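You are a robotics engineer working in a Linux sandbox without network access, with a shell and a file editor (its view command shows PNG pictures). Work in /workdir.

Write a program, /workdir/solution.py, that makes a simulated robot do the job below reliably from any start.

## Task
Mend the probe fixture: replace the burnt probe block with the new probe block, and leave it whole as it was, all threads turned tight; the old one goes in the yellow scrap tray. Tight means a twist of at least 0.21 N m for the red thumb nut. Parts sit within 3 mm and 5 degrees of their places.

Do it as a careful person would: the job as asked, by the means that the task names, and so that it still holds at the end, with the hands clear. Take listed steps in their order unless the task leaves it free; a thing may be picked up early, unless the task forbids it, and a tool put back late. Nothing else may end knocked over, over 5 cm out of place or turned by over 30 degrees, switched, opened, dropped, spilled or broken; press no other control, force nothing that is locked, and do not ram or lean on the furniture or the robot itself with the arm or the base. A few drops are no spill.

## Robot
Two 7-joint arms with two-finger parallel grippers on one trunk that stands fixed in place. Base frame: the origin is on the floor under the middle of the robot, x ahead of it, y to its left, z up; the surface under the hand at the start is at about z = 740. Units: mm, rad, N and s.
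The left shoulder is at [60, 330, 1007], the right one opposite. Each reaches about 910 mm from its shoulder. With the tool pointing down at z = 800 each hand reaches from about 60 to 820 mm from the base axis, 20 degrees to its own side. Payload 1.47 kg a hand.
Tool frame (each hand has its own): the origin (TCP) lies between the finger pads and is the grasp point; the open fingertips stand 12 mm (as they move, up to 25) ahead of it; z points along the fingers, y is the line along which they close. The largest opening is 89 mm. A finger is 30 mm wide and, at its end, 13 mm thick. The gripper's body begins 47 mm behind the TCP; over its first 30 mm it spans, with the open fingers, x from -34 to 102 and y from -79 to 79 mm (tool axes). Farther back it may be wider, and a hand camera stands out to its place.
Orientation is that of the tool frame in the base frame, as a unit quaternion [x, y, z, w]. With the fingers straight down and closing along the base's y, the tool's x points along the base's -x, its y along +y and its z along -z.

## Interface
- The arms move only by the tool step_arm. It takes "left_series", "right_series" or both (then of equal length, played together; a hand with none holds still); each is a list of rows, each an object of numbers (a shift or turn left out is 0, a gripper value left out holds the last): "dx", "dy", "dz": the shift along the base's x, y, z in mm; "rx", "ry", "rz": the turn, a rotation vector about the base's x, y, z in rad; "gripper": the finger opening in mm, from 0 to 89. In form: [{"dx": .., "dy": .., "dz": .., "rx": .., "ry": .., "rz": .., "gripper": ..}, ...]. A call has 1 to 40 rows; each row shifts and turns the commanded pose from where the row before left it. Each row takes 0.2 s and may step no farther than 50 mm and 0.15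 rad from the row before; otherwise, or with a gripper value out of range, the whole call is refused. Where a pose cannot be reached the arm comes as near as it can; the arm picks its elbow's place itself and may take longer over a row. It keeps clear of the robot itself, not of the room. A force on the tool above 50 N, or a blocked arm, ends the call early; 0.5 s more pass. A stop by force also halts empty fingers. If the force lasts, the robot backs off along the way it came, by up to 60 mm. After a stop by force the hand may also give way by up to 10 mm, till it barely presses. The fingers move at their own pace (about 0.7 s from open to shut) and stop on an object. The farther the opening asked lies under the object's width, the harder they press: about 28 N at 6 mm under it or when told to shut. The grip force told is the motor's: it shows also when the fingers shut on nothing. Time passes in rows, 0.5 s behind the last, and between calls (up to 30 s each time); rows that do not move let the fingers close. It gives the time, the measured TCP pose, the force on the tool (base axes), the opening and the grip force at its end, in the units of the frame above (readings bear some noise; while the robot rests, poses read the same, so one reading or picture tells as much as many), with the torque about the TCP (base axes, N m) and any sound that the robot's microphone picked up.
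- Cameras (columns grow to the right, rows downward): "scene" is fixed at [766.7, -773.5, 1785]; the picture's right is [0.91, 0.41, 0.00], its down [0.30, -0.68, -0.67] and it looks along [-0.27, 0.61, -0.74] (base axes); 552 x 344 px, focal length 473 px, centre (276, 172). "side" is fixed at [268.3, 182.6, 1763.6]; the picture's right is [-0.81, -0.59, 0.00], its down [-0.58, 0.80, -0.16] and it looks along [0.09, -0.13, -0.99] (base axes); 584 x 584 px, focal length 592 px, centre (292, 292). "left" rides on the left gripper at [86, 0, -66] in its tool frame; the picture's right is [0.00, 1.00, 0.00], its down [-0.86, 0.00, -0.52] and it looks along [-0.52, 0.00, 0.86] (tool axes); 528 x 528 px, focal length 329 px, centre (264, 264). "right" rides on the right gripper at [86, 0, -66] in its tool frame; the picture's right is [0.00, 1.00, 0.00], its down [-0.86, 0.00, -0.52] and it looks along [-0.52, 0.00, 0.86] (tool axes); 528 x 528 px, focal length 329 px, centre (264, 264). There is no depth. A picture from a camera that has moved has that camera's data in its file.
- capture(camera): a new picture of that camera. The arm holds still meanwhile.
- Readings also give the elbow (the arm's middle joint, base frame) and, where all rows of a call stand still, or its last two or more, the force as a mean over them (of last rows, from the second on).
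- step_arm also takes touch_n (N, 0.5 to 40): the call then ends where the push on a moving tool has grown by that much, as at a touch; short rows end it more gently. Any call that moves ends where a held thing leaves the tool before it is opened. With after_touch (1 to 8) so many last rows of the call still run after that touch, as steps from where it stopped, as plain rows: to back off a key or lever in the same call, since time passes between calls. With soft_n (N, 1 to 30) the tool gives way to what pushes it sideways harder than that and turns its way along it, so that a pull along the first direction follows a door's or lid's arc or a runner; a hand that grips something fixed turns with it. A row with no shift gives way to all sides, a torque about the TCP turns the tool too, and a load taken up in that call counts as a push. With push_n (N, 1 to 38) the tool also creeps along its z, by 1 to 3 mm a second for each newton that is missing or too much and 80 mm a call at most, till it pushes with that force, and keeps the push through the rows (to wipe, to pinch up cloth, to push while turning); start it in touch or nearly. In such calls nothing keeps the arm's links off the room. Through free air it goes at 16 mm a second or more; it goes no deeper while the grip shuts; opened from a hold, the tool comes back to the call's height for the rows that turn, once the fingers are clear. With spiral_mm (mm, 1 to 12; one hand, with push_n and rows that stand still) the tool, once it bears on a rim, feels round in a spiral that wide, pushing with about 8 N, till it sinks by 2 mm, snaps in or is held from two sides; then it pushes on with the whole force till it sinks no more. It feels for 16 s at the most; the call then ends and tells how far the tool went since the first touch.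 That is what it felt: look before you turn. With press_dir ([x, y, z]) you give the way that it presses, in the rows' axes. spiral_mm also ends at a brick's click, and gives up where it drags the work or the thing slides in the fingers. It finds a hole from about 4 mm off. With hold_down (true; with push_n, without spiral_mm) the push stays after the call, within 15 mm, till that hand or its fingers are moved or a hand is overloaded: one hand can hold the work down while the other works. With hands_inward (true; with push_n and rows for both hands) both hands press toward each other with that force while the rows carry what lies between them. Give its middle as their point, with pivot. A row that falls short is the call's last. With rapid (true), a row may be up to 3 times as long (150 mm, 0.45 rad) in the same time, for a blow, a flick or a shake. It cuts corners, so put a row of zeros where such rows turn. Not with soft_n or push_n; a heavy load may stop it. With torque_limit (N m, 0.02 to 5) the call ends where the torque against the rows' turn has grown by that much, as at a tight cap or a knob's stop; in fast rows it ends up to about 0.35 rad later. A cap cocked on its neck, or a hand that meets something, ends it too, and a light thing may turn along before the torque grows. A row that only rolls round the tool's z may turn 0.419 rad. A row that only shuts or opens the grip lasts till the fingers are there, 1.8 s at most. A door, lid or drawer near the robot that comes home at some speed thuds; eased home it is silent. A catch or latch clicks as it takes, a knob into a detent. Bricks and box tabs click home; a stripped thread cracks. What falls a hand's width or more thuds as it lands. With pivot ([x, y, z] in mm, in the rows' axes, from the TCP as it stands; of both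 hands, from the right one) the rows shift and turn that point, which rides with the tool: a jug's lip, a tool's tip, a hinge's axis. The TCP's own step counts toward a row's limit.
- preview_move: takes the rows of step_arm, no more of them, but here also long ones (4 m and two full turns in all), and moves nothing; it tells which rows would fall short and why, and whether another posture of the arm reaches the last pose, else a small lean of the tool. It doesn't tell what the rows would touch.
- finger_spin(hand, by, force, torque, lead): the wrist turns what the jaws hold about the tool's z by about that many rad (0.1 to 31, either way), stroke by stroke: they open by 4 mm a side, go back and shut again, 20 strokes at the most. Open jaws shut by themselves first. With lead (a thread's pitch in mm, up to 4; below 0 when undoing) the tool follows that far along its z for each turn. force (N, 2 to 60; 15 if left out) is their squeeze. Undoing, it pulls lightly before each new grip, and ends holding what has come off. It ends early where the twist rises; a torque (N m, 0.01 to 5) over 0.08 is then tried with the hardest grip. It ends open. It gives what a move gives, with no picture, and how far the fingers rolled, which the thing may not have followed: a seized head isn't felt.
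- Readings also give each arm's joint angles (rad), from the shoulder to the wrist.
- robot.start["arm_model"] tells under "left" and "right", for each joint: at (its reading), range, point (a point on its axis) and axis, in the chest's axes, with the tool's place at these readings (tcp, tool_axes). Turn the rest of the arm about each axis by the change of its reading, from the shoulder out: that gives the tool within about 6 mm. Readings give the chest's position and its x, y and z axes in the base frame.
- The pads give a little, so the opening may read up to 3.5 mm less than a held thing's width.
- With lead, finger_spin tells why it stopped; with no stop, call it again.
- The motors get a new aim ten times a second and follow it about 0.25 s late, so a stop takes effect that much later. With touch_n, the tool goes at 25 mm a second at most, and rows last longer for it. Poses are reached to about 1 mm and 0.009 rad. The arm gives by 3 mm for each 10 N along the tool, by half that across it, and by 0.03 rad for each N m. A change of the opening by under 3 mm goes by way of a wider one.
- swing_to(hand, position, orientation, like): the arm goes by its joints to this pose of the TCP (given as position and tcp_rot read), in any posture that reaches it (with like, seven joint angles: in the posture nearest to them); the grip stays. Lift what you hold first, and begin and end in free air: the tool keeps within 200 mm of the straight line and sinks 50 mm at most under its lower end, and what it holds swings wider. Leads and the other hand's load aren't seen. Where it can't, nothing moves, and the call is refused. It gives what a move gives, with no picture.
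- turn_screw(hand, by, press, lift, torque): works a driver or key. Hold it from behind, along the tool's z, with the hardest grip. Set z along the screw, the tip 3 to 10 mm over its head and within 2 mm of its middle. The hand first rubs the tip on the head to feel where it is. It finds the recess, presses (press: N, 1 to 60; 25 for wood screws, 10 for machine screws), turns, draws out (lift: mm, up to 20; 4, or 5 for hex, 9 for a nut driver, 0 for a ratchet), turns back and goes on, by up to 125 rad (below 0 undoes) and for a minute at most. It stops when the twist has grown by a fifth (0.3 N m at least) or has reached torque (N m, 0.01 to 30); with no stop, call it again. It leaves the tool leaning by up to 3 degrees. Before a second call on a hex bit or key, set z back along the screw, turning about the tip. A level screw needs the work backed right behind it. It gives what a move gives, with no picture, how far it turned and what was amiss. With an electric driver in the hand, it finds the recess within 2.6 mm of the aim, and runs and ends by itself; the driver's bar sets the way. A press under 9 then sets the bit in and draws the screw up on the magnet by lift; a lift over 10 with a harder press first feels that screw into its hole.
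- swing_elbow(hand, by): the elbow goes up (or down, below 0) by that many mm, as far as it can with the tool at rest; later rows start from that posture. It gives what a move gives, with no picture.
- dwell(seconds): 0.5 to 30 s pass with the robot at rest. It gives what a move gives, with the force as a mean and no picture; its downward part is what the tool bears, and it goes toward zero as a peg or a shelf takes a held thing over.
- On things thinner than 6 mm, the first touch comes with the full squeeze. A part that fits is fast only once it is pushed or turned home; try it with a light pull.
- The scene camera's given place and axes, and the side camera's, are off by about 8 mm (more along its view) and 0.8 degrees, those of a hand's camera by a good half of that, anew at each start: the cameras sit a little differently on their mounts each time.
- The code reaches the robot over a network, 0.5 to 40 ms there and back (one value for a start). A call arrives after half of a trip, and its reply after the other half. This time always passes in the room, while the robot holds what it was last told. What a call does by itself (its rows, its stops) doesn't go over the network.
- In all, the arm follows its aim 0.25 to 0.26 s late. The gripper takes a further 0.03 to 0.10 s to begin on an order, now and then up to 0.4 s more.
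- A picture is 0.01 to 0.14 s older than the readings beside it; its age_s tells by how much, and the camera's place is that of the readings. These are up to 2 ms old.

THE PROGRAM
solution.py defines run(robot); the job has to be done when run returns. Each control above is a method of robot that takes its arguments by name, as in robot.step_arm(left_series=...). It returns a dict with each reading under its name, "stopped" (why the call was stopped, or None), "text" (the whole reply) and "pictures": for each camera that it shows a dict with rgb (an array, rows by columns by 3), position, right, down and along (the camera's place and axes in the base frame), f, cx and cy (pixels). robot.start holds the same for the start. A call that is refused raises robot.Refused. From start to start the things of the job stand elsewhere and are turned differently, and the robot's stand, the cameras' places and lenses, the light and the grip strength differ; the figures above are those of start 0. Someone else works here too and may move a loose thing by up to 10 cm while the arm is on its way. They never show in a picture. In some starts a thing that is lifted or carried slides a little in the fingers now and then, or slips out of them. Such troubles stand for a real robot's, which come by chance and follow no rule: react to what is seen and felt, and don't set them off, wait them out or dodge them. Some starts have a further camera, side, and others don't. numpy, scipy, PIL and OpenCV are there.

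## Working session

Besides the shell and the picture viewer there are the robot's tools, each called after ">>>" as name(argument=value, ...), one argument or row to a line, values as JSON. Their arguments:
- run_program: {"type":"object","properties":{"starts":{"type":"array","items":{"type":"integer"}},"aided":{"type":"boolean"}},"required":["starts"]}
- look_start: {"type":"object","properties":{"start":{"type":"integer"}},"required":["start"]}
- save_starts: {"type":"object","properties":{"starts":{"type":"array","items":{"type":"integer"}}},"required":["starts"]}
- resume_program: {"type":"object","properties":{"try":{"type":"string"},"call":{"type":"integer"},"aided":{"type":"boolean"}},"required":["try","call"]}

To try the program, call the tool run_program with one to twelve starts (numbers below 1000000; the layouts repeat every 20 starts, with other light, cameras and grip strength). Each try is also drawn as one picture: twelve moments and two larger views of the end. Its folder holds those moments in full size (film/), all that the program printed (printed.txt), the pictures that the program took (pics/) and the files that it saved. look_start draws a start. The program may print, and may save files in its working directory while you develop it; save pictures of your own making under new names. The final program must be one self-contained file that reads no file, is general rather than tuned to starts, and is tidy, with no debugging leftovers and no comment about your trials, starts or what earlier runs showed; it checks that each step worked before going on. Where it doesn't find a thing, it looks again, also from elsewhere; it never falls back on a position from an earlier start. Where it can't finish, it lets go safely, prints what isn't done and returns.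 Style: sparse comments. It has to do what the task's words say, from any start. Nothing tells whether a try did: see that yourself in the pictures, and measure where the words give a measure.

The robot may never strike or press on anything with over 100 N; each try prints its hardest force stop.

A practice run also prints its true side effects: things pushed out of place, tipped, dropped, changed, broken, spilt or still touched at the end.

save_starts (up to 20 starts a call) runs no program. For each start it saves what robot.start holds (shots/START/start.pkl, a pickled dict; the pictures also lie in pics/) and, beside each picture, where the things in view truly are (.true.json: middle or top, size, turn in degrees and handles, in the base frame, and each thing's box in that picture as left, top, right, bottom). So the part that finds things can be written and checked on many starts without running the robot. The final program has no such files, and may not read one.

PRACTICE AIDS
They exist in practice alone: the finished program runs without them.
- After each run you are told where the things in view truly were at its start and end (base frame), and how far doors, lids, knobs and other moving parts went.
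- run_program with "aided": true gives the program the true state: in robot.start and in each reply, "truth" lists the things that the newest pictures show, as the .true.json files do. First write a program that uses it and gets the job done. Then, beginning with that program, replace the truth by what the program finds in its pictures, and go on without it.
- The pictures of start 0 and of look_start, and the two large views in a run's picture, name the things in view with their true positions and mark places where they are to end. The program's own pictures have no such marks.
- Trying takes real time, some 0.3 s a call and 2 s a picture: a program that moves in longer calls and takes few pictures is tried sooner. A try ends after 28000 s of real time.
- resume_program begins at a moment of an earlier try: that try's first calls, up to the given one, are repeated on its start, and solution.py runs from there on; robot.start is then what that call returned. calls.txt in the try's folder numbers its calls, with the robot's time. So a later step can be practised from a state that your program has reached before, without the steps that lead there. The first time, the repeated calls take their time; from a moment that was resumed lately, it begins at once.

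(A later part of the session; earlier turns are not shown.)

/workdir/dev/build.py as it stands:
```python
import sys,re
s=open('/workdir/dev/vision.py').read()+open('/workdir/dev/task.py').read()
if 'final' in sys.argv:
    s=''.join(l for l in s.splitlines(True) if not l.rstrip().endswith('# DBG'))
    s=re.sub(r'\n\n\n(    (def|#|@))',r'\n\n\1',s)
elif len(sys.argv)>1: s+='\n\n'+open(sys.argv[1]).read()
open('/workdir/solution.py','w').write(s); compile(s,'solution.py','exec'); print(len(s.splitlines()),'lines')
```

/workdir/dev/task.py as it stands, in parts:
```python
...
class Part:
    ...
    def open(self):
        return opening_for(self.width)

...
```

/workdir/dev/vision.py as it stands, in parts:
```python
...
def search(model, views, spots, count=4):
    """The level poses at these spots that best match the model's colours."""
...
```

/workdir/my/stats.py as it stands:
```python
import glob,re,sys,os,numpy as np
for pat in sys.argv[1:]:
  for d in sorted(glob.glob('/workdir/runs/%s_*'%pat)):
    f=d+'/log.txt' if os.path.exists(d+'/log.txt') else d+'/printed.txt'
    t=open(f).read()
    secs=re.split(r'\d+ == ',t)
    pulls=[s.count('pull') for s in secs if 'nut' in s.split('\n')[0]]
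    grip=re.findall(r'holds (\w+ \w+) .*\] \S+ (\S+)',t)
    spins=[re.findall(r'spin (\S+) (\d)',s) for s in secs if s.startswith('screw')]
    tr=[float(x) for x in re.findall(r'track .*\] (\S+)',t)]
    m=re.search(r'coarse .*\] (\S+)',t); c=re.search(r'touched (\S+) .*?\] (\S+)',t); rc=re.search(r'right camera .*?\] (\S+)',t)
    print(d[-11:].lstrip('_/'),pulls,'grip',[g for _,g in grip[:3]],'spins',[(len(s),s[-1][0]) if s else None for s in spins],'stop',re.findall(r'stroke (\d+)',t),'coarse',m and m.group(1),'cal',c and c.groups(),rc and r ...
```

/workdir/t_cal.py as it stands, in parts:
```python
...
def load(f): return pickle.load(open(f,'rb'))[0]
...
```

>>> run_program(
  starts=[204,205,206,207,208,209,210,211,212,213,214,215],
)

```text
start 204: the program ran to its end; ended at 742 s after 422 calls; force stops 0; side effects: none; picture: runs/042_start204/film.png
truly, at the start (base frame, mm): new probe block middle [686.0, 257.0, 758.0], turned -89.0 degrees; guard plate middle [547.0, 20.0, 817.0], turned -90.0 degrees; red thumb nut middle [547.0, 92.0, 832.0], turned -90.0 degrees; red thumb nut middle [547.0, -52.0, 832.0], turned -90.0 degrees; burnt probe block middle [547.0, 20.0, 808.0], turned -90.0 degrees; scrap tray top [547.0, -260.0, 744.0], turned -90.0 degrees; yellow scrap tray middle [547.0, -260.0, 754.0], turned -90.0 degrees
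truly, at the end (base frame, mm): new probe block middle [547.0, 20.0, 808.0], turned -90.0 degrees; guard plate middle [547.0, 19.0, 817.0], turned -90.0 degrees; red thumb nut middle [547.0, 92.0, 832.0], turned -110.0 degrees; red thumb nut middle [547.0, -52.0, 832.0], turned -127.0 degrees; burnt probe block middle [547.0, -260.0, 762.0], turned -90.0 degrees; scrap tray top [547.0, -260.0, 744.0], turned -90.0 degrees; blue power relay middle [597.0, -460.0, 755.0], turned -78.0 degrees; yellow scrap tray middle [547.0, -260.0, 754.0], turned -90.0 degrees
The new block is fitted, both nuts are tight and the burnt block is in the scrap tray.

start 205: the program ran to its end; ended at 750 s after 419 calls; force stops 0; side effects: none; picture: runs/042_start205/film.png
truly, at the start (base frame, mm): new probe block middle [491.0, 237.0, 758.0], turned -159.0 degrees; guard plate middle [397.0, -80.0, 817.0], turned -90.0 degrees; red thumb nut middle [397.0, -8.0, 832.0], turned -90.0 degrees; red thumb nut middle [397.0, -152.0, 832.0], turned -90.0 degrees; burnt probe block middle [397.0, -80.0, 808.0], turned -90.0 degrees; scrap tray top [397.0, -360.0, 744.0], turned -90.0 degrees; yellow scrap tray middle [397.0, -360.0, 754.0], turned -90.0 degrees; blue power relay middle [447.0, -560.0, 755.0], turned -78.0 degrees; leaflet middle [697.0, -20.0, 873.0], turned -99.0 degrees
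truly, at the end (base frame, mm): new probe block middle [397.0, -80.0, 808.0], turned -90.0 degrees; guard plate middle [397.0, -81.0, 817.0], turned -90.0 degrees; red thumb nut middle [397.0, -8.0, 832.0], turned -99.0 degrees; red thumb nut middle [397.0, -152.0, 832.0], turned -78.0 degrees; burnt probe block middle [396.0, -360.0, 762.0], turned -90.0 degrees; scrap tray top [397.0, -360.0, 744.0], turned -90.0 degrees; blue power relay middle [447.0, -560.0, 755.0], turned -78.0 degrees; yellow scrap tray middle [397.0, -360.0, 754.0], turned -90.0 degrees; leaflet middle [697.0, -20.0, 873.0], turned -99.0 degrees
The new block is fitted, both nuts are tight and the burnt block is in the scrap tray.

start 206: the program ran to its end; ended at 726 s after 421 calls; force stops 0; side effects: none; picture: runs/042_start206/film.png
truly, at the start (base frame, mm): new probe block middle [596.0, -6.0, 758.0], turned 141.0 degrees; guard plate middle [447.0, 20.0, 817.0], turned -90.0 degrees; red thumb nut middle [447.0, 92.0, 832.0], turned -90.0 degrees; red thumb nut middle [447.0, -52.0, 832.0], turned -90.0 degrees; burnt probe block middle [447.0, 20.0, 808.0], turned -90.0 degrees; scrap tray top [447.0, -260.0, 744.0], turned -90.0 degrees; yellow scrap tray middle [447.0, -260.0, 754.0], turned -90.0 degrees; blue power relay middle [497.0, -460.0, 755.0], turned -78.0 degrees; leaflet middle [769.0, -27.0, 873.0], turned -92.0 degrees
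truly, at the end (base frame, mm): new probe block middle [447.0, 20.0, 808.0], turned -90.0 degrees; guard plate middle [447.0, 20.0, 817.0], turned -90.0 degrees; red thumb nut middle [447.0, 92.0, 832.0], turned -102.0 degrees; red thumb nut middle [447.0, -52.0, 832.0], turned -141.0 degrees; burnt probe block middle [447.0, -261.0, 762.0], turned -90.0 degrees; scrap tray top [447.0, -260.0, 744.0], turned -90.0 degrees; blue power relay middle [497.0, -460.0, 755.0], turned -78.0 degrees; yellow scrap tray middle [447.0, -260.0, 754.0], turned -90.0 degrees
The new block is fitted, both nuts are tight and the burnt block is in the scrap tray.

start 207: the program ran to its end; ended at 762 s after 429 calls; force stops 0; side effects: none; picture: runs/042_start207/film.png
truly, at the start (base frame, mm): new probe block middle [522.0, 127.0, 758.0], turned 121.0 degrees; guard plate middle [397.0, -80.0, 817.0], turned -90.0 degrees; red thumb nut middle [397.0, -8.0, 832.0], turned -90.0 degrees; red thumb nut middle [397.0, -152.0, 832.0], turned -90.0 degrees; burnt probe block middle [397.0, -80.0, 808.0], turned -90.0 degrees; scrap tray top [397.0, -360.0, 744.0], turned -90.0 degrees; yellow scrap tray middle [397.0, -360.0, 754.0], turned -90.0 degrees; leaflet middle [727.0, -105.0, 873.0], turned -93.0 degrees
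truly, at the end (base frame, mm): new probe block middle [397.0, -80.0, 808.0], turned -90.0 degrees; guard plate middle [397.0, -81.0, 817.0], turned -90.0 degrees; red thumb nut middle [397.0, -8.0, 832.0], turned 161.0 degrees; red thumb nut middle [397.0, -152.0, 832.0], turned -74.0 degrees; burnt probe block middle [397.0, -360.0, 762.0], turned -90.0 degrees; scrap tray top [397.0, -360.0, 744.0], turned -90.0 degrees; blue power relay middle [447.0, -560.0, 755.0], turned -78.0 degrees; yellow scrap tray middle [397.0, -360.0, 754.0], turned -90.0 degrees
The new block is fitted, both nuts are tight and the burnt block is in the scrap tray.

start 208: the program ran to its end; ended at 753 s after 438 calls; force stops 0; side effects: none; picture: runs/042_start208/film.png
truly, at the start (base frame, mm): new probe block middle [390.0, 253.0, 758.0], turned 20.0 degrees; guard plate middle [447.0, 20.0, 817.0], turned -90.0 degrees; red thumb nut middle [447.0, 92.0, 832.0], turned -90.0 degrees; red thumb nut middle [447.0, -52.0, 832.0], turned -90.0 degrees; burnt probe block middle [447.0, 20.0, 808.0], turned -90.0 degrees; scrap tray top [447.0, -260.0, 744.0], turned -90.0 degrees; yellow scrap tray middle [447.0, -260.0, 754.0], turned -90.0 degrees; leaflet middle [736.0, -21.0, 873.0], turned -96.0 degrees; blue power relay middle [497.0, -460.0, 755.0], turned -78.0 degrees
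truly, at the end (base frame, mm): new probe block middle [447.0, 20.0, 808.0], turned -90.0 degrees; guard plate middle [448.0, 20.0, 817.0], turned -90.0 degrees; red thumb nut middle [447.0, 92.0, 832.0], turned -111.0 degrees; red thumb nut middle [447.0, -52.0, 832.0], turned -129.0 degrees; burnt probe block middle [446.0, -260.0, 762.0], turned -90.0 degrees; scrap tray top [447.0, -260.0, 744.0], turned -90.0 degrees; blue power relay middle [497.0, -460.0, 755.0], turned -78.0 degrees; yellow scrap tray middle [447.0, -260.0, 754.0], turned -90.0 degrees
406 the fingers did not get round the guard plate
The new block is fitted, both nuts are tight and the burnt block is in the scrap tray.

start 209: the program ran to its end; ended at 765 s after 421 calls; force stops 0; side effects: none; picture: runs/042_start209/film.png
truly, at the start (base frame, mm): new probe block middle [627.0, 170.0, 758.0], turned 141.0 degrees; guard plate middle [497.0, -30.0, 817.0], turned -90.0 degrees; red thumb nut middle [497.0, 42.0, 832.0], turned -90.0 degrees; red thumb nut middle [497.0, -102.0, 832.0], turned -90.0 degrees; burnt probe block middle [497.0, -30.0, 808.0], turned -90.0 degrees; scrap tray top [497.0, -310.0, 744.0], turned -90.0 degrees; yellow scrap tray middle [497.0, -310.0, 754.0], turned -90.0 degrees; blue power relay middle [547.0, -510.0, 755.0], turned -78.0 degrees
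truly, at the end (base frame, mm): new probe block middle [497.0, -30.0, 808.0], turned -90.0 degrees; guard plate middle [497.0, -30.0, 817.0], turned -90.0 degrees; red thumb nut middle [497.0, 42.0, 832.0], turned -106.0 degrees; red thumb nut middle [497.0, -102.0, 832.0], turned -119.0 degrees; burnt probe block middle [497.0, -312.0, 762.0], turned -90.0 degrees; scrap tray top [497.0, -310.0, 744.0], turned -90.0 degrees; blue power relay middle [547.0, -510.0, 755.0], turned -78.0 degrees; yellow scrap tray middle [497.0, -310.0, 754.0], turned -90.0 degrees
The new block is fitted, both nuts are tight and the burnt block is in the scrap tray.

start 210: the program ran to its end; ended at 787 s after 424 calls; force stops 0; side effects: none; picture: runs/042_start210/film.png
truly, at the start (base frame, mm): new probe block middle [421.0, 242.0, 758.0], turned -152.0 degrees; guard plate middle [397.0, 20.0, 817.0], turned -90.0 degrees; red thumb nut middle [397.0, 92.0, 832.0], turned -90.0 degrees; red thumb nut middle [397.0, -52.0, 832.0], turned -90.0 degrees; burnt probe block middle [397.0, 20.0, 808.0], turned -90.0 degrees; scrap tray top [397.0, -260.0, 744.0], turned -90.0 degrees; yellow scrap tray middle [397.0, -260.0, 754.0], turned -90.0 degrees; leaflet middle [755.0, 151.0, 873.0], turned -82.0 degrees
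truly, at the end (base frame, mm): new probe block middle [397.0, 20.0, 808.0], turned -90.0 degrees; guard plate middle [397.0, 20.0, 817.0], turned -90.0 degrees; red thumb nut middle [397.0, 92.0, 832.0], turned -105.0 degrees; red thumb nut middle [397.0, -52.0, 832.0], turned -118.0 degrees; burnt probe block middle [398.0, -260.0, 762.0], turned -90.0 degrees; scrap tray top [397.0, -260.0, 744.0], turned -90.0 degrees; blue power relay middle [447.0, -460.0, 755.0], turned -78.0 degrees; yellow scrap tray middle [397.0, -260.0, 754.0], turned -90.0 degrees; leaflet middle [755.0, 151.0, 873.0], turned -82.0 degrees
The new block is fitted, both nuts are tight and the burnt block is in the scrap tray.

start 211: the program ran to its end; ended at 733 s after 420 calls; force stops 0; side effects: none; picture: runs/042_start211/film.png
truly, at the start (base frame, mm): new probe block middle [717.0, 349.0, 758.0], turned 124.0 degrees; guard plate middle [497.0, 70.0, 817.0], turned -90.0 degrees; red thumb nut middle [497.0, 142.0, 832.0], turned -90.0 degrees; red thumb nut middle [497.0, -2.0, 832.0], turned -90.0 degrees; burnt probe block middle [497.0, 70.0, 808.0], turned -90.0 degrees; scrap tray top [497.0, -210.0, 744.0], turned -90.0 degrees; yellow scrap tray middle [497.0, -210.0, 754.0], turned -90.0 degrees
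truly, at the end (base frame, mm): new probe block middle [497.0, 70.0, 808.0], turned -90.0 degrees; guard plate middle [498.0, 71.0, 817.0], turned -90.0 degrees; red thumb nut middle [497.0, 142.0, 832.0], turned -116.0 degrees; red thumb nut middle [497.0, -2.0, 832.0], turned -129.0 degrees; burnt probe block middle [497.0, -210.0, 762.0], turned -90.0 degrees; scrap tray top [497.0, -210.0, 744.0], turned -90.0 degrees; blue power relay middle [547.0, -410.0, 755.0], turned -78.0 degrees; yellow scrap tray middle [497.0, -210.0, 754.0], turned -90.0 degrees
The new block is fitted, both nuts are tight and the burnt block is in the scrap tray.

start 212: the program ran to its end; ended at 744 s after 423 calls; force stops 0; side effects: none; picture: runs/042_start212/film.png
truly, at the start (base frame, mm): new probe block middle [535.0, 210.0, 758.0], turned 136.0 degrees; guard plate middle [497.0, 20.0, 817.0], turned -90.0 degrees; red thumb nut middle [497.0, 92.0, 832.0], turned -90.0 degrees; red thumb nut middle [497.0, -52.0, 832.0], turned -90.0 degrees; burnt probe block middle [497.0, 20.0, 808.0], turned -90.0 degrees; scrap tray top [497.0, -260.0, 744.0], turned -90.0 degrees; yellow scrap tray middle [497.0, -260.0, 754.0], turned -90.0 degrees
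truly, at the end (base frame, mm): new probe block middle [497.0, 20.0, 808.0], turned -90.0 degrees; guard plate middle [498.0, 19.0, 817.0], turned -90.0 degrees; red thumb nut middle [497.0, 92.0, 832.0], turned -155.0 degrees; red thumb nut middle [497.0, -52.0, 832.0], turned -99.0 degrees; burnt probe block middle [498.0, -260.0, 762.0], turned -90.0 degrees; scrap tray top [497.0, -260.0, 744.0], turned -90.0 degrees; blue power relay middle [547.0, -460.0, 755.0], turned -78.0 degrees; yellow scrap tray middle [497.0, -260.0, 754.0], turned -90.0 degrees; leaflet middle [736.0, 128.0, 873.0], turned -93.0 degrees
The new block is fitted, both nuts are tight and the burnt block is in the scrap tray.

start 213: the program ran to its end; ended at 783 s after 427 calls; force stops 0; side effects: none; picture: runs/042_start213/film.png
truly, at the start (base frame, mm): new probe block middle [628.0, 349.0, 758.0], turned -124.0 degrees; guard plate middle [497.0, 20.0, 817.0], turned -90.0 degrees; red thumb nut middle [497.0, 92.0, 832.0], turned -90.0 degrees; red thumb nut middle [497.0, -52.0, 832.0], turned -90.0 degrees; burnt probe block middle [497.0, 20.0, 808.0], turned -90.0 degrees; scrap tray top [497.0, -260.0, 744.0], turned -90.0 degrees; yellow scrap tray middle [497.0, -260.0, 754.0], turned -90.0 degrees
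truly, at the end (base frame, mm): new probe block middle [497.0, 20.0, 808.0], turned -90.0 degrees; guard plate middle [497.0, 20.0, 817.0], turned -90.0 degrees; red thumb nut middle [497.0, 92.0, 832.0], turned -109.0 degrees; red thumb nut middle [497.0, -52.0, 832.0], turned 125.0 degrees; burnt probe block middle [496.0, -259.0, 762.0], turned -90.0 degrees; scrap tray top [497.0, -260.0, 744.0], turned -90.0 degrees; blue power relay middle [547.0, -460.0, 755.0], turned -78.0 degrees; yellow scrap tray middle [497.0, -260.0, 754.0], turned -90.0 degrees
The new block is fitted, both nuts are tight and the burnt block is in the scrap tray.

start 214: the program ran to its end; ended at 760 s after 458 calls; force stops 0; side effects: none; picture: runs/042_start214/film.png
truly, at the start (base frame, mm): new probe block middle [722.0, 331.0, 758.0], turned -87.0 degrees; guard plate middle [497.0, 20.0, 817.0], turned -90.0 degrees; red thumb nut middle [497.0, 92.0, 832.0], turned -90.0 degrees; red thumb nut middle [497.0, -52.0, 832.0], turned -90.0 degrees; burnt probe block middle [497.0, 20.0, 808.0], turned -90.0 degrees; scrap tray top [497.0, -260.0, 744.0], turned -90.0 degrees; yellow scrap tray middle [497.0, -260.0, 754.0], turned -90.0 degrees
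truly, at the end (base frame, mm): new probe block middle [497.0, 21.0, 808.0], turned -90.0 degrees; guard plate middle [498.0, 20.0, 817.0], turned -90.0 degrees; red thumb nut middle [497.0, 92.0, 832.0], turned -112.0 degrees; red thumb nut middle [497.0, -52.0, 832.0], turned -128.0 degrees; burnt probe block middle [496.0, -261.0, 762.0], turned -90.0 degrees; scrap tray top [497.0, -260.0, 744.0], turned -90.0 degrees; blue power relay middle [547.0, -460.0, 755.0], turned -78.0 degrees; yellow scrap tray middle [497.0, -260.0, 754.0], turned -90.0 degrees
355 the new block was not where it had been
386 the new block was out of reach
The new block is fitted, both nuts are tight and the burnt block is in the scrap tray.

start 215: the program ran to its end; ended at 744 s after 421 calls; force stops 0; side effects: none; picture: runs/042_start215/film.png
truly, at the start (base frame, mm): new probe block middle [470.0, 127.0, 758.0], turned 16.0 degrees; guard plate middle [397.0, -130.0, 817.0], turned -90.0 degrees; red thumb nut middle [397.0, -58.0, 832.0], turned -90.0 degrees; red thumb nut middle [397.0, -202.0, 832.0], turned -90.0 degrees; burnt probe block middle [397.0, -130.0, 808.0], turned -90.0 degrees; scrap tray top [397.0, -410.0, 744.0], turned -90.0 degrees; yellow scrap tray middle [397.0, -410.0, 754.0], turned -90.0 degrees; leaflet middle [645.0, -267.0, 873.0], turned -93.0 degrees; blue power relay middle [447.0, -610.0, 755.0], turned -78.0 degrees
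truly, at the end (base frame, mm): new probe block middle [397.0, -130.0, 808.0], turned -90.0 degrees; guard plate middle [397.0, -129.0, 817.0], turned -90.0 degrees; red thumb nut middle [397.0, -58.0, 832.0], turned -120.0 degrees; red thumb nut middle [397.0, -202.0, 832.0], turned -94.0 degrees; burnt probe block middle [397.0, -410.0, 762.0], turned -90.0 degrees; scrap tray top [397.0, -410.0, 744.0], turned -90.0 degrees; blue power relay middle [447.0, -610.0, 755.0], turned -78.0 degrees; yellow scrap tray middle [397.0, -410.0, 754.0], turned -90.0 degrees
The new block is fitted, both nuts are tight and the burnt block is in the scrap tray.
```

```bash
cd /workdir && python3 my/stats.py 042 | cut -c1-150; for s in 207 213; do grep "spin\|torque stop\|track thumb\|== screw" runs/042_start$s/log.txt | tail -22 | cut -c1-250; done; cat dev/tail_torque.py | head -60
```

```text
42_start204 [9, 9, 1, 1] grip ['27.70', '27.50', '27.90'] spins [(2, '0.33'), (2, '0.33')] stop ['8', '8'] coarse 0.82 cal ('-4.03', '0.92') 0.95 mint
42_start205 [9, 9, 1, 1] grip ['21.10', '21.50', '17.50'] spins [(3, '0.30'), (3, '0.30')] stop ['8', '8'] coarse 0.94 cal ('3.77', '0.93') 0.91 mintr
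42_start206 [9, 9, 1, 1] grip ['22.20', '24.50', '27.40'] spins [(2, '0.33'), (3, '0.30')] stop ['8', '8'] coarse 0.93 cal ('0.22', '0.93') 0.96 mintr
42_start207 [10, 9, 1, 1] grip ['20.30', '19.90', '16.80'] spins [(4, '0.28'), (3, '0.30')] stop ['8', '8'] coarse 0.69 cal ('5.18', '0.94') 0.96 mint
42_start208 [9, 9, 1, 1] grip ['27.00', '27.30', '28.10'] spins [(2, '0.33'), (2, '0.33')] stop ['8', '8'] coarse 0.59 cal ('6.72', '0.94') 0.96 mintr
42_start209 [9, 9, 1, 1] grip ['16.00', '19.30', '20.10'] spins [(5, '0.27'), (4, '0.28')] stop ['8', '8'] coarse 0.72 cal ('6.00', '0.93') 0.95 mintr
42_start210 [9, 9, 1, 1] grip ['19.60', '21.70', '21.90'] spins [(7, '0.25'), (3, '0.30')] stop ['8', '8'] coarse 0.59 cal ('-5.63', '0.94') 0.95 mint
42_start211 [9, 9, 1, 1] grip ['27.00', '27.30', '27.30'] spins [(2, '0.33'), (2, '0.33')] stop ['8', '8'] coarse 0.73 cal ('-4.57', '0.93') 0.96 mint
42_start212 [9, 9, 1, 1] grip ['22.20', '22.10', '22.60'] spins [(2, '0.33'), (3, '0.30')] stop ['8', '8'] coarse 0.91 cal ('-5.50', '0.91') 0.95 mint
42_start213 [9, 10, 1, 1] grip ['18.50', '22.40', '22.90'] spins [(3, '0.30'), (5, '0.27')] stop ['8', '8'] coarse 0.49 cal ('4.53', '0.93') 0.95 mint
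42_start214 [9, 9, 1, 1] grip ['21.90', '22.60', '27.70'] spins [(2, '0.33'), (2, '0.33')] stop ['8', '8'] coarse 0.76 cal ('0.76', '0.92') 0.95 mintr
42_start215 [9, 9, 1, 1] grip ['27.50', '27.60', '28.10'] spins [(2, '0.33'), (2, '0.33')] stop ['8', '8'] coarse 0.81 cal ('0.72', '0.94') 0.96 mintr
167   track thumb nut [448.5 -9.2 790.1 y90.1 t0.1] 1.00
272   track thumb nut [449.2 -153.1 790.1 y90.1 t0.2] 1.00
440 == screw the first nut tight elbows 1273.90 1280.70
447   track thumb nut [448.5 -9.2 790.3 y89.1 t0.0] 1.00
452   track thumb nut [448.2 -9.1 790.2 y91.0 t0.0] 1.00
470   track thumb nut [396.7 -8.3 828.1 y90.2 t0.1] 1.00
550   torque stop at stroke 8 0.80
560   spin 0.38 0 42.10 |fingers rolled: 2.007|strokes: 2
575   spin 0.33 1 42.50 |fingers rolled: 0.297|strokes: 2|stopped: the twist at the wrist rose to the torque asked for
584   spin 0.30 1 42.20 |fingers rolled: 2.007|strokes: 2
598   spin 0.28 2 42.60 |fingers rolled: 0.035|strokes: 2|stopped: the twist at the wrist rose to the torque asked for
606   track thumb nut [396.8 -8.5 822.2 y90.0 t0.0] 1.00
606 == screw the second nut tight elbows 1290.80 1280.70
612   track thumb nut [449.5 -153.2 790.1 y87.8 t0.0] 1.00
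618   track thumb nut [449.4 -153.0 790.2 y89.3 t0.1] 0.99
633   track thumb nut [396.9 -152.2 828.0 y90.0 t0.2] 1.00
714   torque stop at stroke 8 0.80
725   spin 0.38 0 41.50 |fingers rolled: 2.007|strokes: 2
738   spin 0.33 1 41.70 |fingers rolled: 0.017|strokes: 2|stopped: the twist at the wrist rose to the torque asked for
751   spin 0.30 2 41.60 |fingers rolled: 0.017|strokes: 2|stopped: the twist at the wrist rose to the torque asked for
759   track thumb nut [396.8 -152.3 822.8 y90.0 t0.0] 1.00
160   track thumb nut [549.2 89.9 790.0 y90.1 t0.2] 1.00
273   track thumb nut [551.6 -52.8 789.6 y89.7 t0.4] 1.00
442 == screw the first nut tight elbows 1272.10 1275.30
448   track thumb nut [549.2 89.7 790.1 y90.2 t0.0] 1.01
454   track thumb nut [549.0 90.0 789.9 y89.3 t0.0] 0.75
473   track thumb nut [497.9 92.0 827.9 y89.8 t0.2] 1.00
546   torque stop at stroke 8 0.80
565   spin 0.38 0 41.60 |fingers rolled: 2.007|strokes: 3
578   spin 0.33 1 41.40 |fingers rolled: 0.035|strokes: 2|stopped: the twist at the wrist rose to the torque asked for
591   spin 0.30 2 41.60 |fingers rolled: 0.017|strokes: 2|stopped: the twist at the wrist rose to the torque asked for
599   track thumb nut [498.0 91.7 822.1 y89.9 t0.0] 1.00
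599 == screw the second nut tight elbows 1286.00 1275.30
606   track thumb nut [551.9 -52.9 789.9 y88.6 t0.1] 1.00
610   track thumb nut [551.6 -52.6 789.8 y87.4 t0.1] 0.99
629   track thumb nut [498.1 -52.3 828.5 y90.2 t0.1] 1.00
702   torque stop at stroke 8 0.80
719   spin 0.38 1 41.60 |fingers rolled: 0.785|strokes: 2|stopped: the twist at the wrist rose to the torque asked for
729   spin 0.33 1 41.30 |fingers rolled: 2.007|strokes: 2
740   spin 0.30 1 41.80 |fingers rolled: 2.007|strokes: 2
759   spin 0.28 1 41.10 |fingers rolled: 2.007|strokes: 3
772   spin 0.27 2 41.50 |fingers rolled: 0.0|strokes: 2|stopped: the twist at the wrist rose to the torque asked for
780   track thumb nut [498.1 -52.3 822.6 y89.9 t0.1] 1.00
import pickle as _pk
_rec, _n = [], {}
_vi, _fit, _run = View.__init__, fit, run
def _view_init(self, picture, camera):
    _vi(self, picture, camera)
    self.key = np.array(picture["position"])
View.__init__ = _view_init
def fit(model, pose, views, spread, reach=10.0, mount_spread=None):
    import sys
    mount = views[0].camera.mount.copy()
    out = _fit(model, pose, views, spread, reach, mount_spread)
    names = {id(v): k for k, v in globals().items() if isinstance(v, Shape)}
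    _rec.append(dict(by=sys._getframe(1).f_code.co_name, model=[(names.get(id(s), 'POCKET'), t) for s, t in model], pose=pose, views=[v.key for v in views], spread=spread, reach=reach, ms=mount_spread, mount=mount, balance=views[0].camera.balance, out=out))
    return out
def run(robot):
    try: _run(robot)
    finally: _pk.dump(_rec, open('fits.pkl', 'wb'))
_calls = []
_call = Arm.call
def _rec_call(self, control, **a):
    reply = _call(self, control, **a)
    _calls.append((self.name, control, {k: (len(v) if k.endswith('series') else v) for k, v in a.items()}, {k: v for k, v in reply.items() if k not in ('pictures', 'text')}, reply['text'][-150:]))
    return reply
Arm.call = _rec_call
_run2 = run
def run(robot):
    try: _run2(robot)
    finally: _pk.dump(_calls, open('calls.pkl', 'wb'))
_w = Job.withdraw
def _withdraw(self):
    arm = self.left
    def yaw(seat):
        at = (self.fixture @ seat)[:3, 3]
        t = [t for t in arm.call("capture", camera="left")["truth"] if "nut" in t["name"] and norm(np.array(t["centre"][:2]) - at[:2]) < 20]
        return t[0]["yaw"] if t else None
    if not arm.load and all(n.pose is not None and n.off(self.fixture @ s)[0] < 2 for n, s in zip(self.nuts, NUT_SEATS)):
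        for nut, seat in zip(self.nuts, NUT_SEATS):
            self.travel(arm, self.nut_hand(seat, 22, 0.0), nut.open)
            arm.settle(self.nut_hand(seat, 19, 0.0))
            arm.move(self.nut_hand(seat, 0, 0.0), step=4)
            ys = [yaw(seat)]
            for k in range(3):
                arm.move(nut.open, self.nut_hand(seat, 0, 0.0), 0, rest=1)
                arm.move(self.nut_hand(seat, 0, 1.0))
                if abs(wrap(np.radians(yaw(seat) - ys[0]))) > 0.85: break
            ys.append(yaw(seat))
            for tq in (0.1, 0.2, 0.25):
                arm.move(nut.open, self.nut_hand(seat, 0, 1.0))
                r = arm.call("finger_spin", hand=arm.name, by=2.0, force=25, lead=PITCH, torque=tq); arm.sync()
                ys.append(yaw(seat))
            print("TIGHTNESS", [round(float(np.degrees(wrap(np.radians(y - ys[0]))))) for y in ys], ys[0])
            arm.move(nut.open); arm.move(raised(arm.aim, 30), step=8)
    _w(self)
Job.withdraw = _withdraw
```

```bash
cd /workdir && python3 - <<'E'
import pickle,glob,collections,re
keys=collections.Counter(); snd=collections.Counter()
for f in sorted(glob.glob('runs/042_*/calls.pkl')+glob.glob('runs/037_*/calls.pkl')):
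    for a,ctl,args,r,t in pickle.load(open(f,'rb')):
        for k in r:
            if not k.startswith(('left','right','chest')): keys[k]+=1
            if 'sound' in k or 'hear' in k: snd[ctl,str(r[k])[:60]]+=1
        m=re.search(r'crack|thud|click|sound',t)
        if m: snd[ctl,m.group(0)]+=1
print(keys); print(snd)
E
grep -v "candidate\|pull\|spin" runs/042_start208/log.txt | sed -n '/refit/,/screw the first/p' | cut -c1-160 | head -14; grep -h "found" runs/042_*/log.txt | awk '{print $3,$4,$7,$9}' | sort | uniq -c | sort -k2 | head -40 | tr '\n' ';'
```

```text
Counter({'stopped': 10312, 'time_s': 9194, 'taken': 1118, 'fingers rolled': 133, 'strokes': 133, 'stopped in row 6 (left hand)': 59, 'stopped in row 8 (left hand)': 39, 'stopped in row 9 (left hand)': 37, 'stopped in row 5 (left hand)': 25, 'stopped in row 20 (left hand)': 17, 'stopped in row 10 (left hand)': 15, 'stopped in row 11 (left hand)': 13, 'stopped in row 5 (right hand)': 12, 'stopped in row 4 (right hand)': 10, 'stopped in row 7 (left hand)': 7, 'stopped in row 13 (left hand)': 6, 'stopped in row 4 (left hand)': 5, 'stopped in row 12 (left hand)': 4, 'stopped in row 17 (left hand)': 4, 'stopped in row 19 (left hand)': 4, 'stopped in row 16 (left hand)': 3, 'stopped in row 21 (left hand)': 3, 'the left tool went since the first touch': 3, 'stopped in row 2 (left hand)': 3, 'stopped in row 14 (left hand)': 2, 'stopped in row 15 (left hand)': 2, 'stopped in row 6 (right hand)': 1, 'stopped in row 18 (left hand)': 1, 'stopped in row 3 (right hand)': 1, 'stopped in row 3 (left hand)': 1})
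Counter()
390 == refit the guard plate elbows 1285.00 1275.00
390   grasp guard plate [0.0 0.0 24.0 y0.0 t0.0] 0.64 -1.58
398   track guard plate [546.1 338.3 740.3 y90.5 t0.1] 1.00
405   track guard plate [546.1 337.5 740.3 y91.9 t0.1] 0.11
406 TROUBLE the fingers did not get round the guard plate
422 found guard plate [526.8 282.3 740.6 y90.5 t0.1]
422   grasp guard plate [0.0 0.0 24.0 y0.0 t0.0] 0.62 -1.46
435   track guard plate [526.6 282.2 740.4 y90.5 t0.1] 0.99
440   track guard plate [526.4 282.5 740.1 y90.6 t0.1] 1.00
441   holds guard plate [-0.3 0.0 -24.1 y0.0 t0.5] 55.80 23.00
450   in hand [-0.2 -0.4 -24.6 y0.2 t0.5] 1.01 55.80 22.70
456   gap -0.07 [ 0.9 -0.1] [-0.4, -0.9, 0.4]
456   gap -0.07 [ 0.9 -0.1] [-0.4, -0.9, 0.4]
456   gap -0.07 [ 0.9 -0.1] [-0.4, -0.9, 0.4]
      1 guard plate 740.6 t0.1];      3 new block 739.9 t0.1];      2 new block 740.0 t0.0];      2 new block 740.0 t0.1];      1 new block 740.1 t0.0];      1 new block 740.1 t0.1];      3 new block 740.2 t0.0];      1 new block 740.3 t0.0];      1 new block 740.3 t0.1];      1 scrap tray 739.8 t0.3];      3 scrap tray 740.1 t0.1];      1 scrap tray 740.3 t0.2];      2 scrap tray 740.3 t0.3];      1 scrap tray 740.4 t0.3];      1 scrap tray 740.6 t0.0];      1 scrap tray 740.6 t0.1];      1 scrap tray 740.6 t0.3];      1 scrap tray 740.7 t0.4];
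```

```bash
cd /workdir && python3 dev/build.py final && cp solution.py my/solution_final_c.py && awk 'length>120' solution.py; grep -n "DBG\|\.log(\|open(\|pickle\|truth" solution.py; grep -n "#" solution.py | cut -c1-150; md5sum solution.py
```

```text
1086 lines
215:            light = np.log(cv2.GaussianBlur(self.val, (0, 0), 1.3) + 0.02)
438:    def open(self):
9:FLIP = np.diag([-1.0, 1.0, -1.0])  # tool axes to hand axes, whose z is up when the fingers point down
14:# Geometry: poses are 4 x 4 matrices in the base frame.
93:# The foot of a block may be hidden by its pocket, or shaded up to the lower edge of the red band.
99:# The fixture's frame lies in the middle of its top, with x toward the red mark.
112:# Seeing
152:        self.masks["beige"][glare & (sat < 0.06)] = 0.5  # overexposed: may be table or block
310:# Moving
427:# The job
451:# How far a fitted pose may stray from its guess: three shifts, three turns.
460:STROKE = 2.2  # the wrist turns a nut between minus and plus this angle
463:THREAD = 6.4  # a nut's height over the plate where its thread takes
464:TIGHT = (0.38, 0.33, 0.3, 0.28, 0.27, 0.26, 0.25, 0.25, 0.24, 0.24)  # N m
528:    # What is known of the bench
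561:    # Finding things
653:            # A plate that has rolled off the block onto its edge has its top turned away from the block.
716:    # Handling things
772:            # Gripped off centre because something is close: draw it out from under that before lifting.
938:    # The nuts
1032:    # The burnt block
350aaeb47eb4fca5b1aa217c75360c39  solution.py
```

>>> run_program(
  starts=[216,217,218,219,220,221,222,223,224,225,226,227],
)

```text
start 216: the program ran to its end; ended at 722 s after 421 calls; force stops 0; side effects: none; picture: runs/043_start216/film.png
truly, at the start (base frame, mm): new probe block middle [496.0, 270.0, 758.0], turned -13.0 degrees; guard plate middle [497.0, -30.0, 817.0], turned -90.0 degrees; red thumb nut middle [497.0, 42.0, 832.0], turned -90.0 degrees; red thumb nut middle [497.0, -102.0, 832.0], turned -90.0 degrees; burnt probe block middle [497.0, -30.0, 808.0], turned -90.0 degrees; scrap tray top [497.0, -310.0, 744.0], turned -90.0 degrees; yellow scrap tray middle [497.0, -310.0, 754.0], turned -90.0 degrees; blue power relay middle [547.0, -510.0, 755.0], turned -78.0 degrees; leaflet middle [802.0, -42.0, 873.0], turned -94.0 degrees
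truly, at the end (base frame, mm): new probe block middle [497.0, -30.0, 808.0], turned -90.0 degrees; guard plate middle [497.0, -29.0, 817.0], turned -90.0 degrees; red thumb nut middle [497.0, 42.0, 832.0], turned -106.0 degrees; red thumb nut middle [497.0, -102.0, 832.0], turned -127.0 degrees; burnt probe block middle [497.0, -308.0, 762.0], turned -90.0 degrees; scrap tray top [497.0, -310.0, 744.0], turned -90.0 degrees; blue power relay middle [547.0, -510.0, 755.0], turned -78.0 degrees; yellow scrap tray middle [497.0, -310.0, 754.0], turned -90.0 degrees
The new block is fitted, both nuts are tight and the burnt block is in the scrap tray.

start 217: the program ran to its end; ended at 715 s after 424 calls; force stops 0; side effects: none; picture: runs/043_start217/film.png
truly, at the start (base frame, mm): new probe block middle [298.0, 199.0, 758.0], turned 148.0 degrees; guard plate middle [397.0, -30.0, 817.0], turned -90.0 degrees; red thumb nut middle [397.0, 42.0, 832.0], turned -90.0 degrees; red thumb nut middle [397.0, -102.0, 832.0], turned -90.0 degrees; burnt probe block middle [397.0, -30.0, 808.0], turned -90.0 degrees; scrap tray top [397.0, -310.0, 744.0], turned -90.0 degrees; yellow scrap tray middle [397.0, -310.0, 754.0], turned -90.0 degrees; leaflet middle [648.0, -142.0, 873.0], turned -72.0 degrees; blue power relay middle [447.0, -510.0, 755.0], turned -78.0 degrees
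truly, at the end (base frame, mm): new probe block middle [397.0, -30.0, 808.0], turned -90.0 degrees; guard plate middle [396.0, -31.0, 817.0], turned -90.0 degrees; red thumb nut middle [397.0, 42.0, 832.0], turned -99.0 degrees; red thumb nut middle [397.0, -102.0, 832.0], turned -85.0 degrees; burnt probe block middle [396.0, -311.0, 762.0], turned -90.0 degrees; scrap tray top [397.0, -310.0, 744.0], turned -90.0 degrees; blue power relay middle [447.0, -510.0, 755.0], turned -78.0 degrees; yellow scrap tray middle [397.0, -310.0, 754.0], turned -90.0 degrees
The new block is fitted, both nuts are tight and the burnt block is in the scrap tray.

start 218: the program ran to its end; ended at 747 s after 444 calls; force stops 0; side effects: none; picture: runs/043_start218/film.png
truly, at the start (base frame, mm): new probe block middle [581.0, 225.0, 758.0], turned 166.0 degrees; guard plate middle [447.0, 20.0, 817.0], turned -90.0 degrees; red thumb nut middle [447.0, 92.0, 832.0], turned -90.0 degrees; red thumb nut middle [447.0, -52.0, 832.0], turned -90.0 degrees; burnt probe block middle [447.0, 20.0, 808.0], turned -90.0 degrees; scrap tray top [447.0, -260.0, 744.0], turned -90.0 degrees; yellow scrap tray middle [447.0, -260.0, 754.0], turned -90.0 degrees; blue power relay middle [497.0, -460.0, 755.0], turned -78.0 degrees
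truly, at the end (base frame, mm): new probe block middle [447.0, 20.0, 808.0], turned -90.0 degrees; guard plate middle [448.0, 20.0, 817.0], turned -90.0 degrees; red thumb nut middle [447.0, 92.0, 832.0], turned -112.0 degrees; red thumb nut middle [447.0, -52.0, 832.0], turned -99.0 degrees; burnt probe block middle [446.0, -260.0, 762.0], turned -90.0 degrees; scrap tray top [447.0, -260.0, 744.0], turned -90.0 degrees; blue power relay middle [497.0, -460.0, 755.0], turned -78.0 degrees; yellow scrap tray middle [447.0, -260.0, 754.0], turned -90.0 degrees
The new block is fitted, both nuts are tight and the burnt block is in the scrap tray.

start 219: the program ran to its end; ended at 812 s after 448 calls; force stops 0; side effects: none; picture: runs/043_start219/film.png
truly, at the start (base frame, mm): new probe block middle [461.0, 370.0, 758.0], turned -93.0 degrees; guard plate middle [397.0, 20.0, 817.0], turned -90.0 degrees; red thumb nut middle [397.0, 92.0, 832.0], turned -90.0 degrees; red thumb nut middle [397.0, -52.0, 832.0], turned -90.0 degrees; burnt probe block middle [397.0, 20.0, 808.0], turned -90.0 degrees; scrap tray top [397.0, -260.0, 744.0], turned -90.0 degrees; leaflet middle [663.0, -113.0, 873.0], turned -93.0 degrees; yellow scrap tray middle [397.0, -260.0, 754.0], turned -90.0 degrees; blue power relay middle [447.0, -460.0, 755.0], turned -78.0 degrees
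truly, at the end (base frame, mm): new probe block middle [397.0, 20.0, 808.0], turned -90.0 degrees; guard plate middle [397.0, 20.0, 817.0], turned -90.0 degrees; red thumb nut middle [397.0, 92.0, 832.0], turned -100.0 degrees; red thumb nut middle [397.0, -52.0, 832.0], turned -122.0 degrees; burnt probe block middle [396.0, -260.0, 762.0], turned -90.0 degrees; scrap tray top [397.0, -260.0, 744.0], turned -90.0 degrees; blue power relay middle [447.0, -460.0, 755.0], turned -78.0 degrees; yellow scrap tray middle [397.0, -260.0, 754.0], turned -90.0 degrees
The new block is fitted, both nuts are tight and the burnt block is in the scrap tray.

start 220: the program ran to its end; ended at 813 s after 452 calls; force stops 0; side effects: none; picture: runs/043_start220/film.png
truly, at the start (base frame, mm): new probe block middle [496.0, 316.0, 758.0], turned 66.0 degrees; guard plate middle [447.0, 20.0, 817.0], turned -90.0 degrees; red thumb nut middle [447.0, 92.0, 832.0], turned -90.0 degrees; red thumb nut middle [447.0, -52.0, 832.0], turned -90.0 degrees; burnt probe block middle [447.0, 20.0, 808.0], turned -90.0 degrees; scrap tray top [447.0, -260.0, 744.0], turned -90.0 degrees; yellow scrap tray middle [447.0, -260.0, 754.0], turned -90.0 degrees
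truly, at the end (base frame, mm): new probe block middle [447.0, 20.0, 808.0], turned -90.0 degrees; guard plate middle [447.0, 20.0, 817.0], turned -90.0 degrees; red thumb nut middle [447.0, 92.0, 832.0], turned -108.0 degrees; red thumb nut middle [447.0, -52.0, 832.0], turned -129.0 degrees; burnt probe block middle [446.0, -261.0, 762.0], turned -90.0 degrees; scrap tray top [447.0, -260.0, 744.0], turned -90.0 degrees; blue power relay middle [497.0, -460.0, 755.0], turned -78.0 degrees; yellow scrap tray middle [447.0, -260.0, 754.0], turned -90.0 degrees
The new block is fitted, both nuts are tight and the burnt block is in the scrap tray.

start 221: the program ran to its end; ended at 724 s after 421 calls; force stops 0; side effects: none; picture: runs/043_start221/film.png
truly, at the start (base frame, mm): new probe block middle [643.0, 246.0, 758.0], turned -133.0 degrees; guard plate middle [547.0, 20.0, 817.0], turned -90.0 degrees; red thumb nut middle [547.0, 92.0, 832.0], turned -90.0 degrees; red thumb nut middle [547.0, -52.0, 832.0], turned -90.0 degrees; burnt probe block middle [547.0, 20.0, 808.0], turned -90.0 degrees; scrap tray top [547.0, -260.0, 744.0], turned -90.0 degrees; yellow scrap tray middle [547.0, -260.0, 754.0], turned -90.0 degrees
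truly, at the end (base frame, mm): new probe block middle [547.0, 20.0, 808.0], turned -90.0 degrees; guard plate middle [547.0, 20.0, 817.0], turned -90.0 degrees; red thumb nut middle [547.0, 92.0, 832.0], turned -114.0 degrees; red thumb nut middle [547.0, -52.0, 832.0], turned -103.0 degrees; burnt probe block middle [548.0, -261.0, 762.0], turned -90.0 degrees; scrap tray top [547.0, -260.0, 744.0], turned -90.0 degrees; blue power relay middle [597.0, -460.0, 755.0], turned -78.0 degrees; yellow scrap tray middle [547.0, -260.0, 754.0], turned -90.0 degrees
The new block is fitted, both nuts are tight and the burnt block is in the scrap tray.

start 222: the program ran to its end; ended at 796 s after 474 calls; force stops 0; side effects: none; picture: runs/043_start222/film.png
truly, at the start (base frame, mm): new probe block middle [475.0, 231.0, 758.0], turned 127.0 degrees; guard plate middle [547.0, 20.0, 817.0], turned -90.0 degrees; red thumb nut middle [547.0, 92.0, 832.0], turned -90.0 degrees; red thumb nut middle [547.0, -52.0, 832.0], turned -90.0 degrees; burnt probe block middle [547.0, 20.0, 808.0], turned -90.0 degrees; scrap tray top [547.0, -260.0, 744.0], turned -90.0 degrees; yellow scrap tray middle [547.0, -260.0, 754.0], turned -90.0 degrees
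truly, at the end (base frame, mm): new probe block middle [547.0, 20.0, 808.0], turned -90.0 degrees; guard plate middle [547.0, 20.0, 817.0], turned -90.0 degrees; red thumb nut middle [547.0, 92.0, 832.0], turned -111.0 degrees; red thumb nut middle [547.0, -52.0, 832.0], turned -101.0 degrees; burnt probe block middle [547.0, -261.0, 762.0], turned -90.0 degrees; scrap tray top [547.0, -260.0, 744.0], turned -90.0 degrees; blue power relay middle [597.0, -460.0, 755.0], turned -78.0 degrees; yellow scrap tray middle [547.0, -260.0, 754.0], turned -90.0 degrees
The new block is fitted, both nuts are tight and the burnt block is in the scrap tray.

start 223: the program ran to its end; ended at 752 s after 427 calls; force stops 0; side effects: none; picture: runs/043_start223/film.png
truly, at the start (base frame, mm): new probe block middle [517.0, 221.0, 758.0], turned 176.0 degrees; guard plate middle [397.0, 20.0, 817.0], turned -90.0 degrees; red thumb nut middle [397.0, 92.0, 832.0], turned -90.0 degrees; red thumb nut middle [397.0, -52.0, 832.0], turned -90.0 degrees; burnt probe block middle [397.0, 20.0, 808.0], turned -90.0 degrees; scrap tray top [397.0, -260.0, 744.0], turned -90.0 degrees; yellow scrap tray middle [397.0, -260.0, 754.0], turned -90.0 degrees; leaflet middle [739.0, 29.0, 873.0], turned -92.0 degrees; blue power relay middle [447.0, -460.0, 755.0], turned -78.0 degrees
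truly, at the end (base frame, mm): new probe block middle [397.0, 20.0, 808.0], turned -90.0 degrees; guard plate middle [396.0, 20.0, 817.0], turned -90.0 degrees; red thumb nut middle [397.0, 92.0, 832.0], turned -105.0 degrees; red thumb nut middle [397.0, -52.0, 832.0], turned -118.0 degrees; burnt probe block middle [396.0, -261.0, 762.0], turned -90.0 degrees; scrap tray top [397.0, -260.0, 744.0], turned -90.0 degrees; blue power relay middle [447.0, -460.0, 755.0], turned -78.0 degrees; yellow scrap tray middle [397.0, -260.0, 754.0], turned -90.0 degrees
The new block is fitted, both nuts are tight and the burnt block is in the scrap tray.

start 224: the program ran to its end; ended at 729 s after 413 calls; force stops 0; side effects: none; picture: runs/043_start224/film.png
truly, at the start (base frame, mm): new probe block middle [686.0, 257.0, 758.0], turned -89.0 degrees; guard plate middle [547.0, 20.0, 817.0], turned -90.0 degrees; red thumb nut middle [547.0, 92.0, 832.0], turned -90.0 degrees; red thumb nut middle [547.0, -52.0, 832.0], turned -90.0 degrees; burnt probe block middle [547.0, 20.0, 808.0], turned -90.0 degrees; scrap tray top [547.0, -260.0, 744.0], turned -90.0 degrees; yellow scrap tray middle [547.0, -260.0, 754.0], turned -90.0 degrees
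truly, at the end (base frame, mm): new probe block middle [547.0, 20.0, 808.0], turned -90.0 degrees; guard plate middle [547.0, 20.0, 817.0], turned -90.0 degrees; red thumb nut middle [547.0, 92.0, 832.0], turned -142.0 degrees; red thumb nut middle [547.0, -52.0, 832.0], turned -127.0 degrees; burnt probe block middle [548.0, -261.0, 762.0], turned -90.0 degrees; scrap tray top [547.0, -260.0, 744.0], turned -90.0 degrees; blue power relay middle [597.0, -460.0, 755.0], turned -78.0 degrees; yellow scrap tray middle [547.0, -260.0, 754.0], turned -90.0 degrees
The new block is fitted, both nuts are tight and the burnt block is in the scrap tray.

start 225: the program ran to its end; ended at 718 s after 414 calls; force stops 0; side effects: none; picture: runs/043_start225/film.png
truly, at the start (base frame, mm): new probe block middle [491.0, 237.0, 758.0], turned -159.0 degrees; guard plate middle [397.0, -80.0, 817.0], turned -90.0 degrees; red thumb nut middle [397.0, -8.0, 832.0], turned -90.0 degrees; red thumb nut middle [397.0, -152.0, 832.0], turned -90.0 degrees; burnt probe block middle [397.0, -80.0, 808.0], turned -90.0 degrees; scrap tray top [397.0, -360.0, 744.0], turned -90.0 degrees; yellow scrap tray middle [397.0, -360.0, 754.0], turned -90.0 degrees
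truly, at the end (base frame, mm): new probe block middle [397.0, -80.0, 808.0], turned -90.0 degrees; guard plate middle [396.0, -80.0, 817.0], turned -90.0 degrees; red thumb nut middle [397.0, -8.0, 832.0], turned -89.0 degrees; red thumb nut middle [397.0, -152.0, 832.0], turned -80.0 degrees; burnt probe block middle [395.0, -361.0, 762.0], turned -90.0 degrees; scrap tray top [397.0, -360.0, 744.0], turned -90.0 degrees; blue power relay middle [447.0, -560.0, 755.0], turned -78.0 degrees; yellow scrap tray middle [397.0, -360.0, 754.0], turned -90.0 degrees; leaflet middle [697.0, -20.0, 873.0], turned -99.0 degrees
The new block is fitted, both nuts are tight and the burnt block is in the scrap tray.

start 226: the program ran to its end; ended at 754 s after 433 calls; force stops 0; side effects: none; picture: runs/043_start226/film.png
truly, at the start (base frame, mm): new probe block middle [596.0, -6.0, 758.0], turned 141.0 degrees; guard plate middle [447.0, 20.0, 817.0], turned -90.0 degrees; red thumb nut middle [447.0, 92.0, 832.0], turned -90.0 degrees; red thumb nut middle [447.0, -52.0, 832.0], turned -90.0 degrees; burnt probe block middle [447.0, 20.0, 808.0], turned -90.0 degrees; scrap tray top [447.0, -260.0, 744.0], turned -90.0 degrees; yellow scrap tray middle [447.0, -260.0, 754.0], turned -90.0 degrees
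truly, at the end (base frame, mm): new probe block middle [447.0, 20.0, 808.0], turned -90.0 degrees; guard plate middle [448.0, 20.0, 817.0], turned -90.0 degrees; red thumb nut middle [447.0, 92.0, 832.0], turned 146.0 degrees; red thumb nut middle [447.0, -52.0, 832.0], turned 133.0 degrees; burnt probe block middle [447.0, -260.0, 762.0], turned -90.0 degrees; scrap tray top [447.0, -260.0, 744.0], turned -90.0 degrees; blue power relay middle [497.0, -460.0, 755.0], turned -78.0 degrees; yellow scrap tray middle [447.0, -260.0, 754.0], turned -90.0 degrees
The new block is fitted, both nuts are tight and the burnt block is in the scrap tray.

start 227: the program ran to its end; ended at 778 s after 444 calls; force stops 0; side effects: none; picture: runs/043_start227/film.png
truly, at the start (base frame, mm): new probe block middle [522.0, 127.0, 758.0], turned 121.0 degrees; guard plate middle [397.0, -80.0, 817.0], turned -90.0 degrees; red thumb nut middle [397.0, -8.0, 832.0], turned -90.0 degrees; red thumb nut middle [397.0, -152.0, 832.0], turned -90.0 degrees; burnt probe block middle [397.0, -80.0, 808.0], turned -90.0 degrees; scrap tray top [397.0, -360.0, 744.0], turned -90.0 degrees; yellow scrap tray middle [397.0, -360.0, 754.0], turned -90.0 degrees; blue power relay middle [447.0, -560.0, 755.0], turned -78.0 degrees; leaflet middle [727.0, -105.0, 873.0], turned -93.0 degrees
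truly, at the end (base frame, mm): new probe block middle [397.0, -80.0, 808.0], turned -90.0 degrees; guard plate middle [397.0, -80.0, 817.0], turned -90.0 degrees; red thumb nut middle [397.0, -8.0, 832.0], turned -94.0 degrees; red thumb nut middle [397.0, -152.0, 832.0], turned -74.0 degrees; burnt probe block middle [397.0, -360.0, 762.0], turned -90.0 degrees; scrap tray top [397.0, -360.0, 744.0], turned -90.0 degrees; blue power relay middle [447.0, -560.0, 755.0], turned -78.0 degrees; yellow scrap tray middle [397.0, -360.0, 754.0], turned -90.0 degrees
The new block is fitted, both nuts are tight and the burnt block is in the scrap tray.
```

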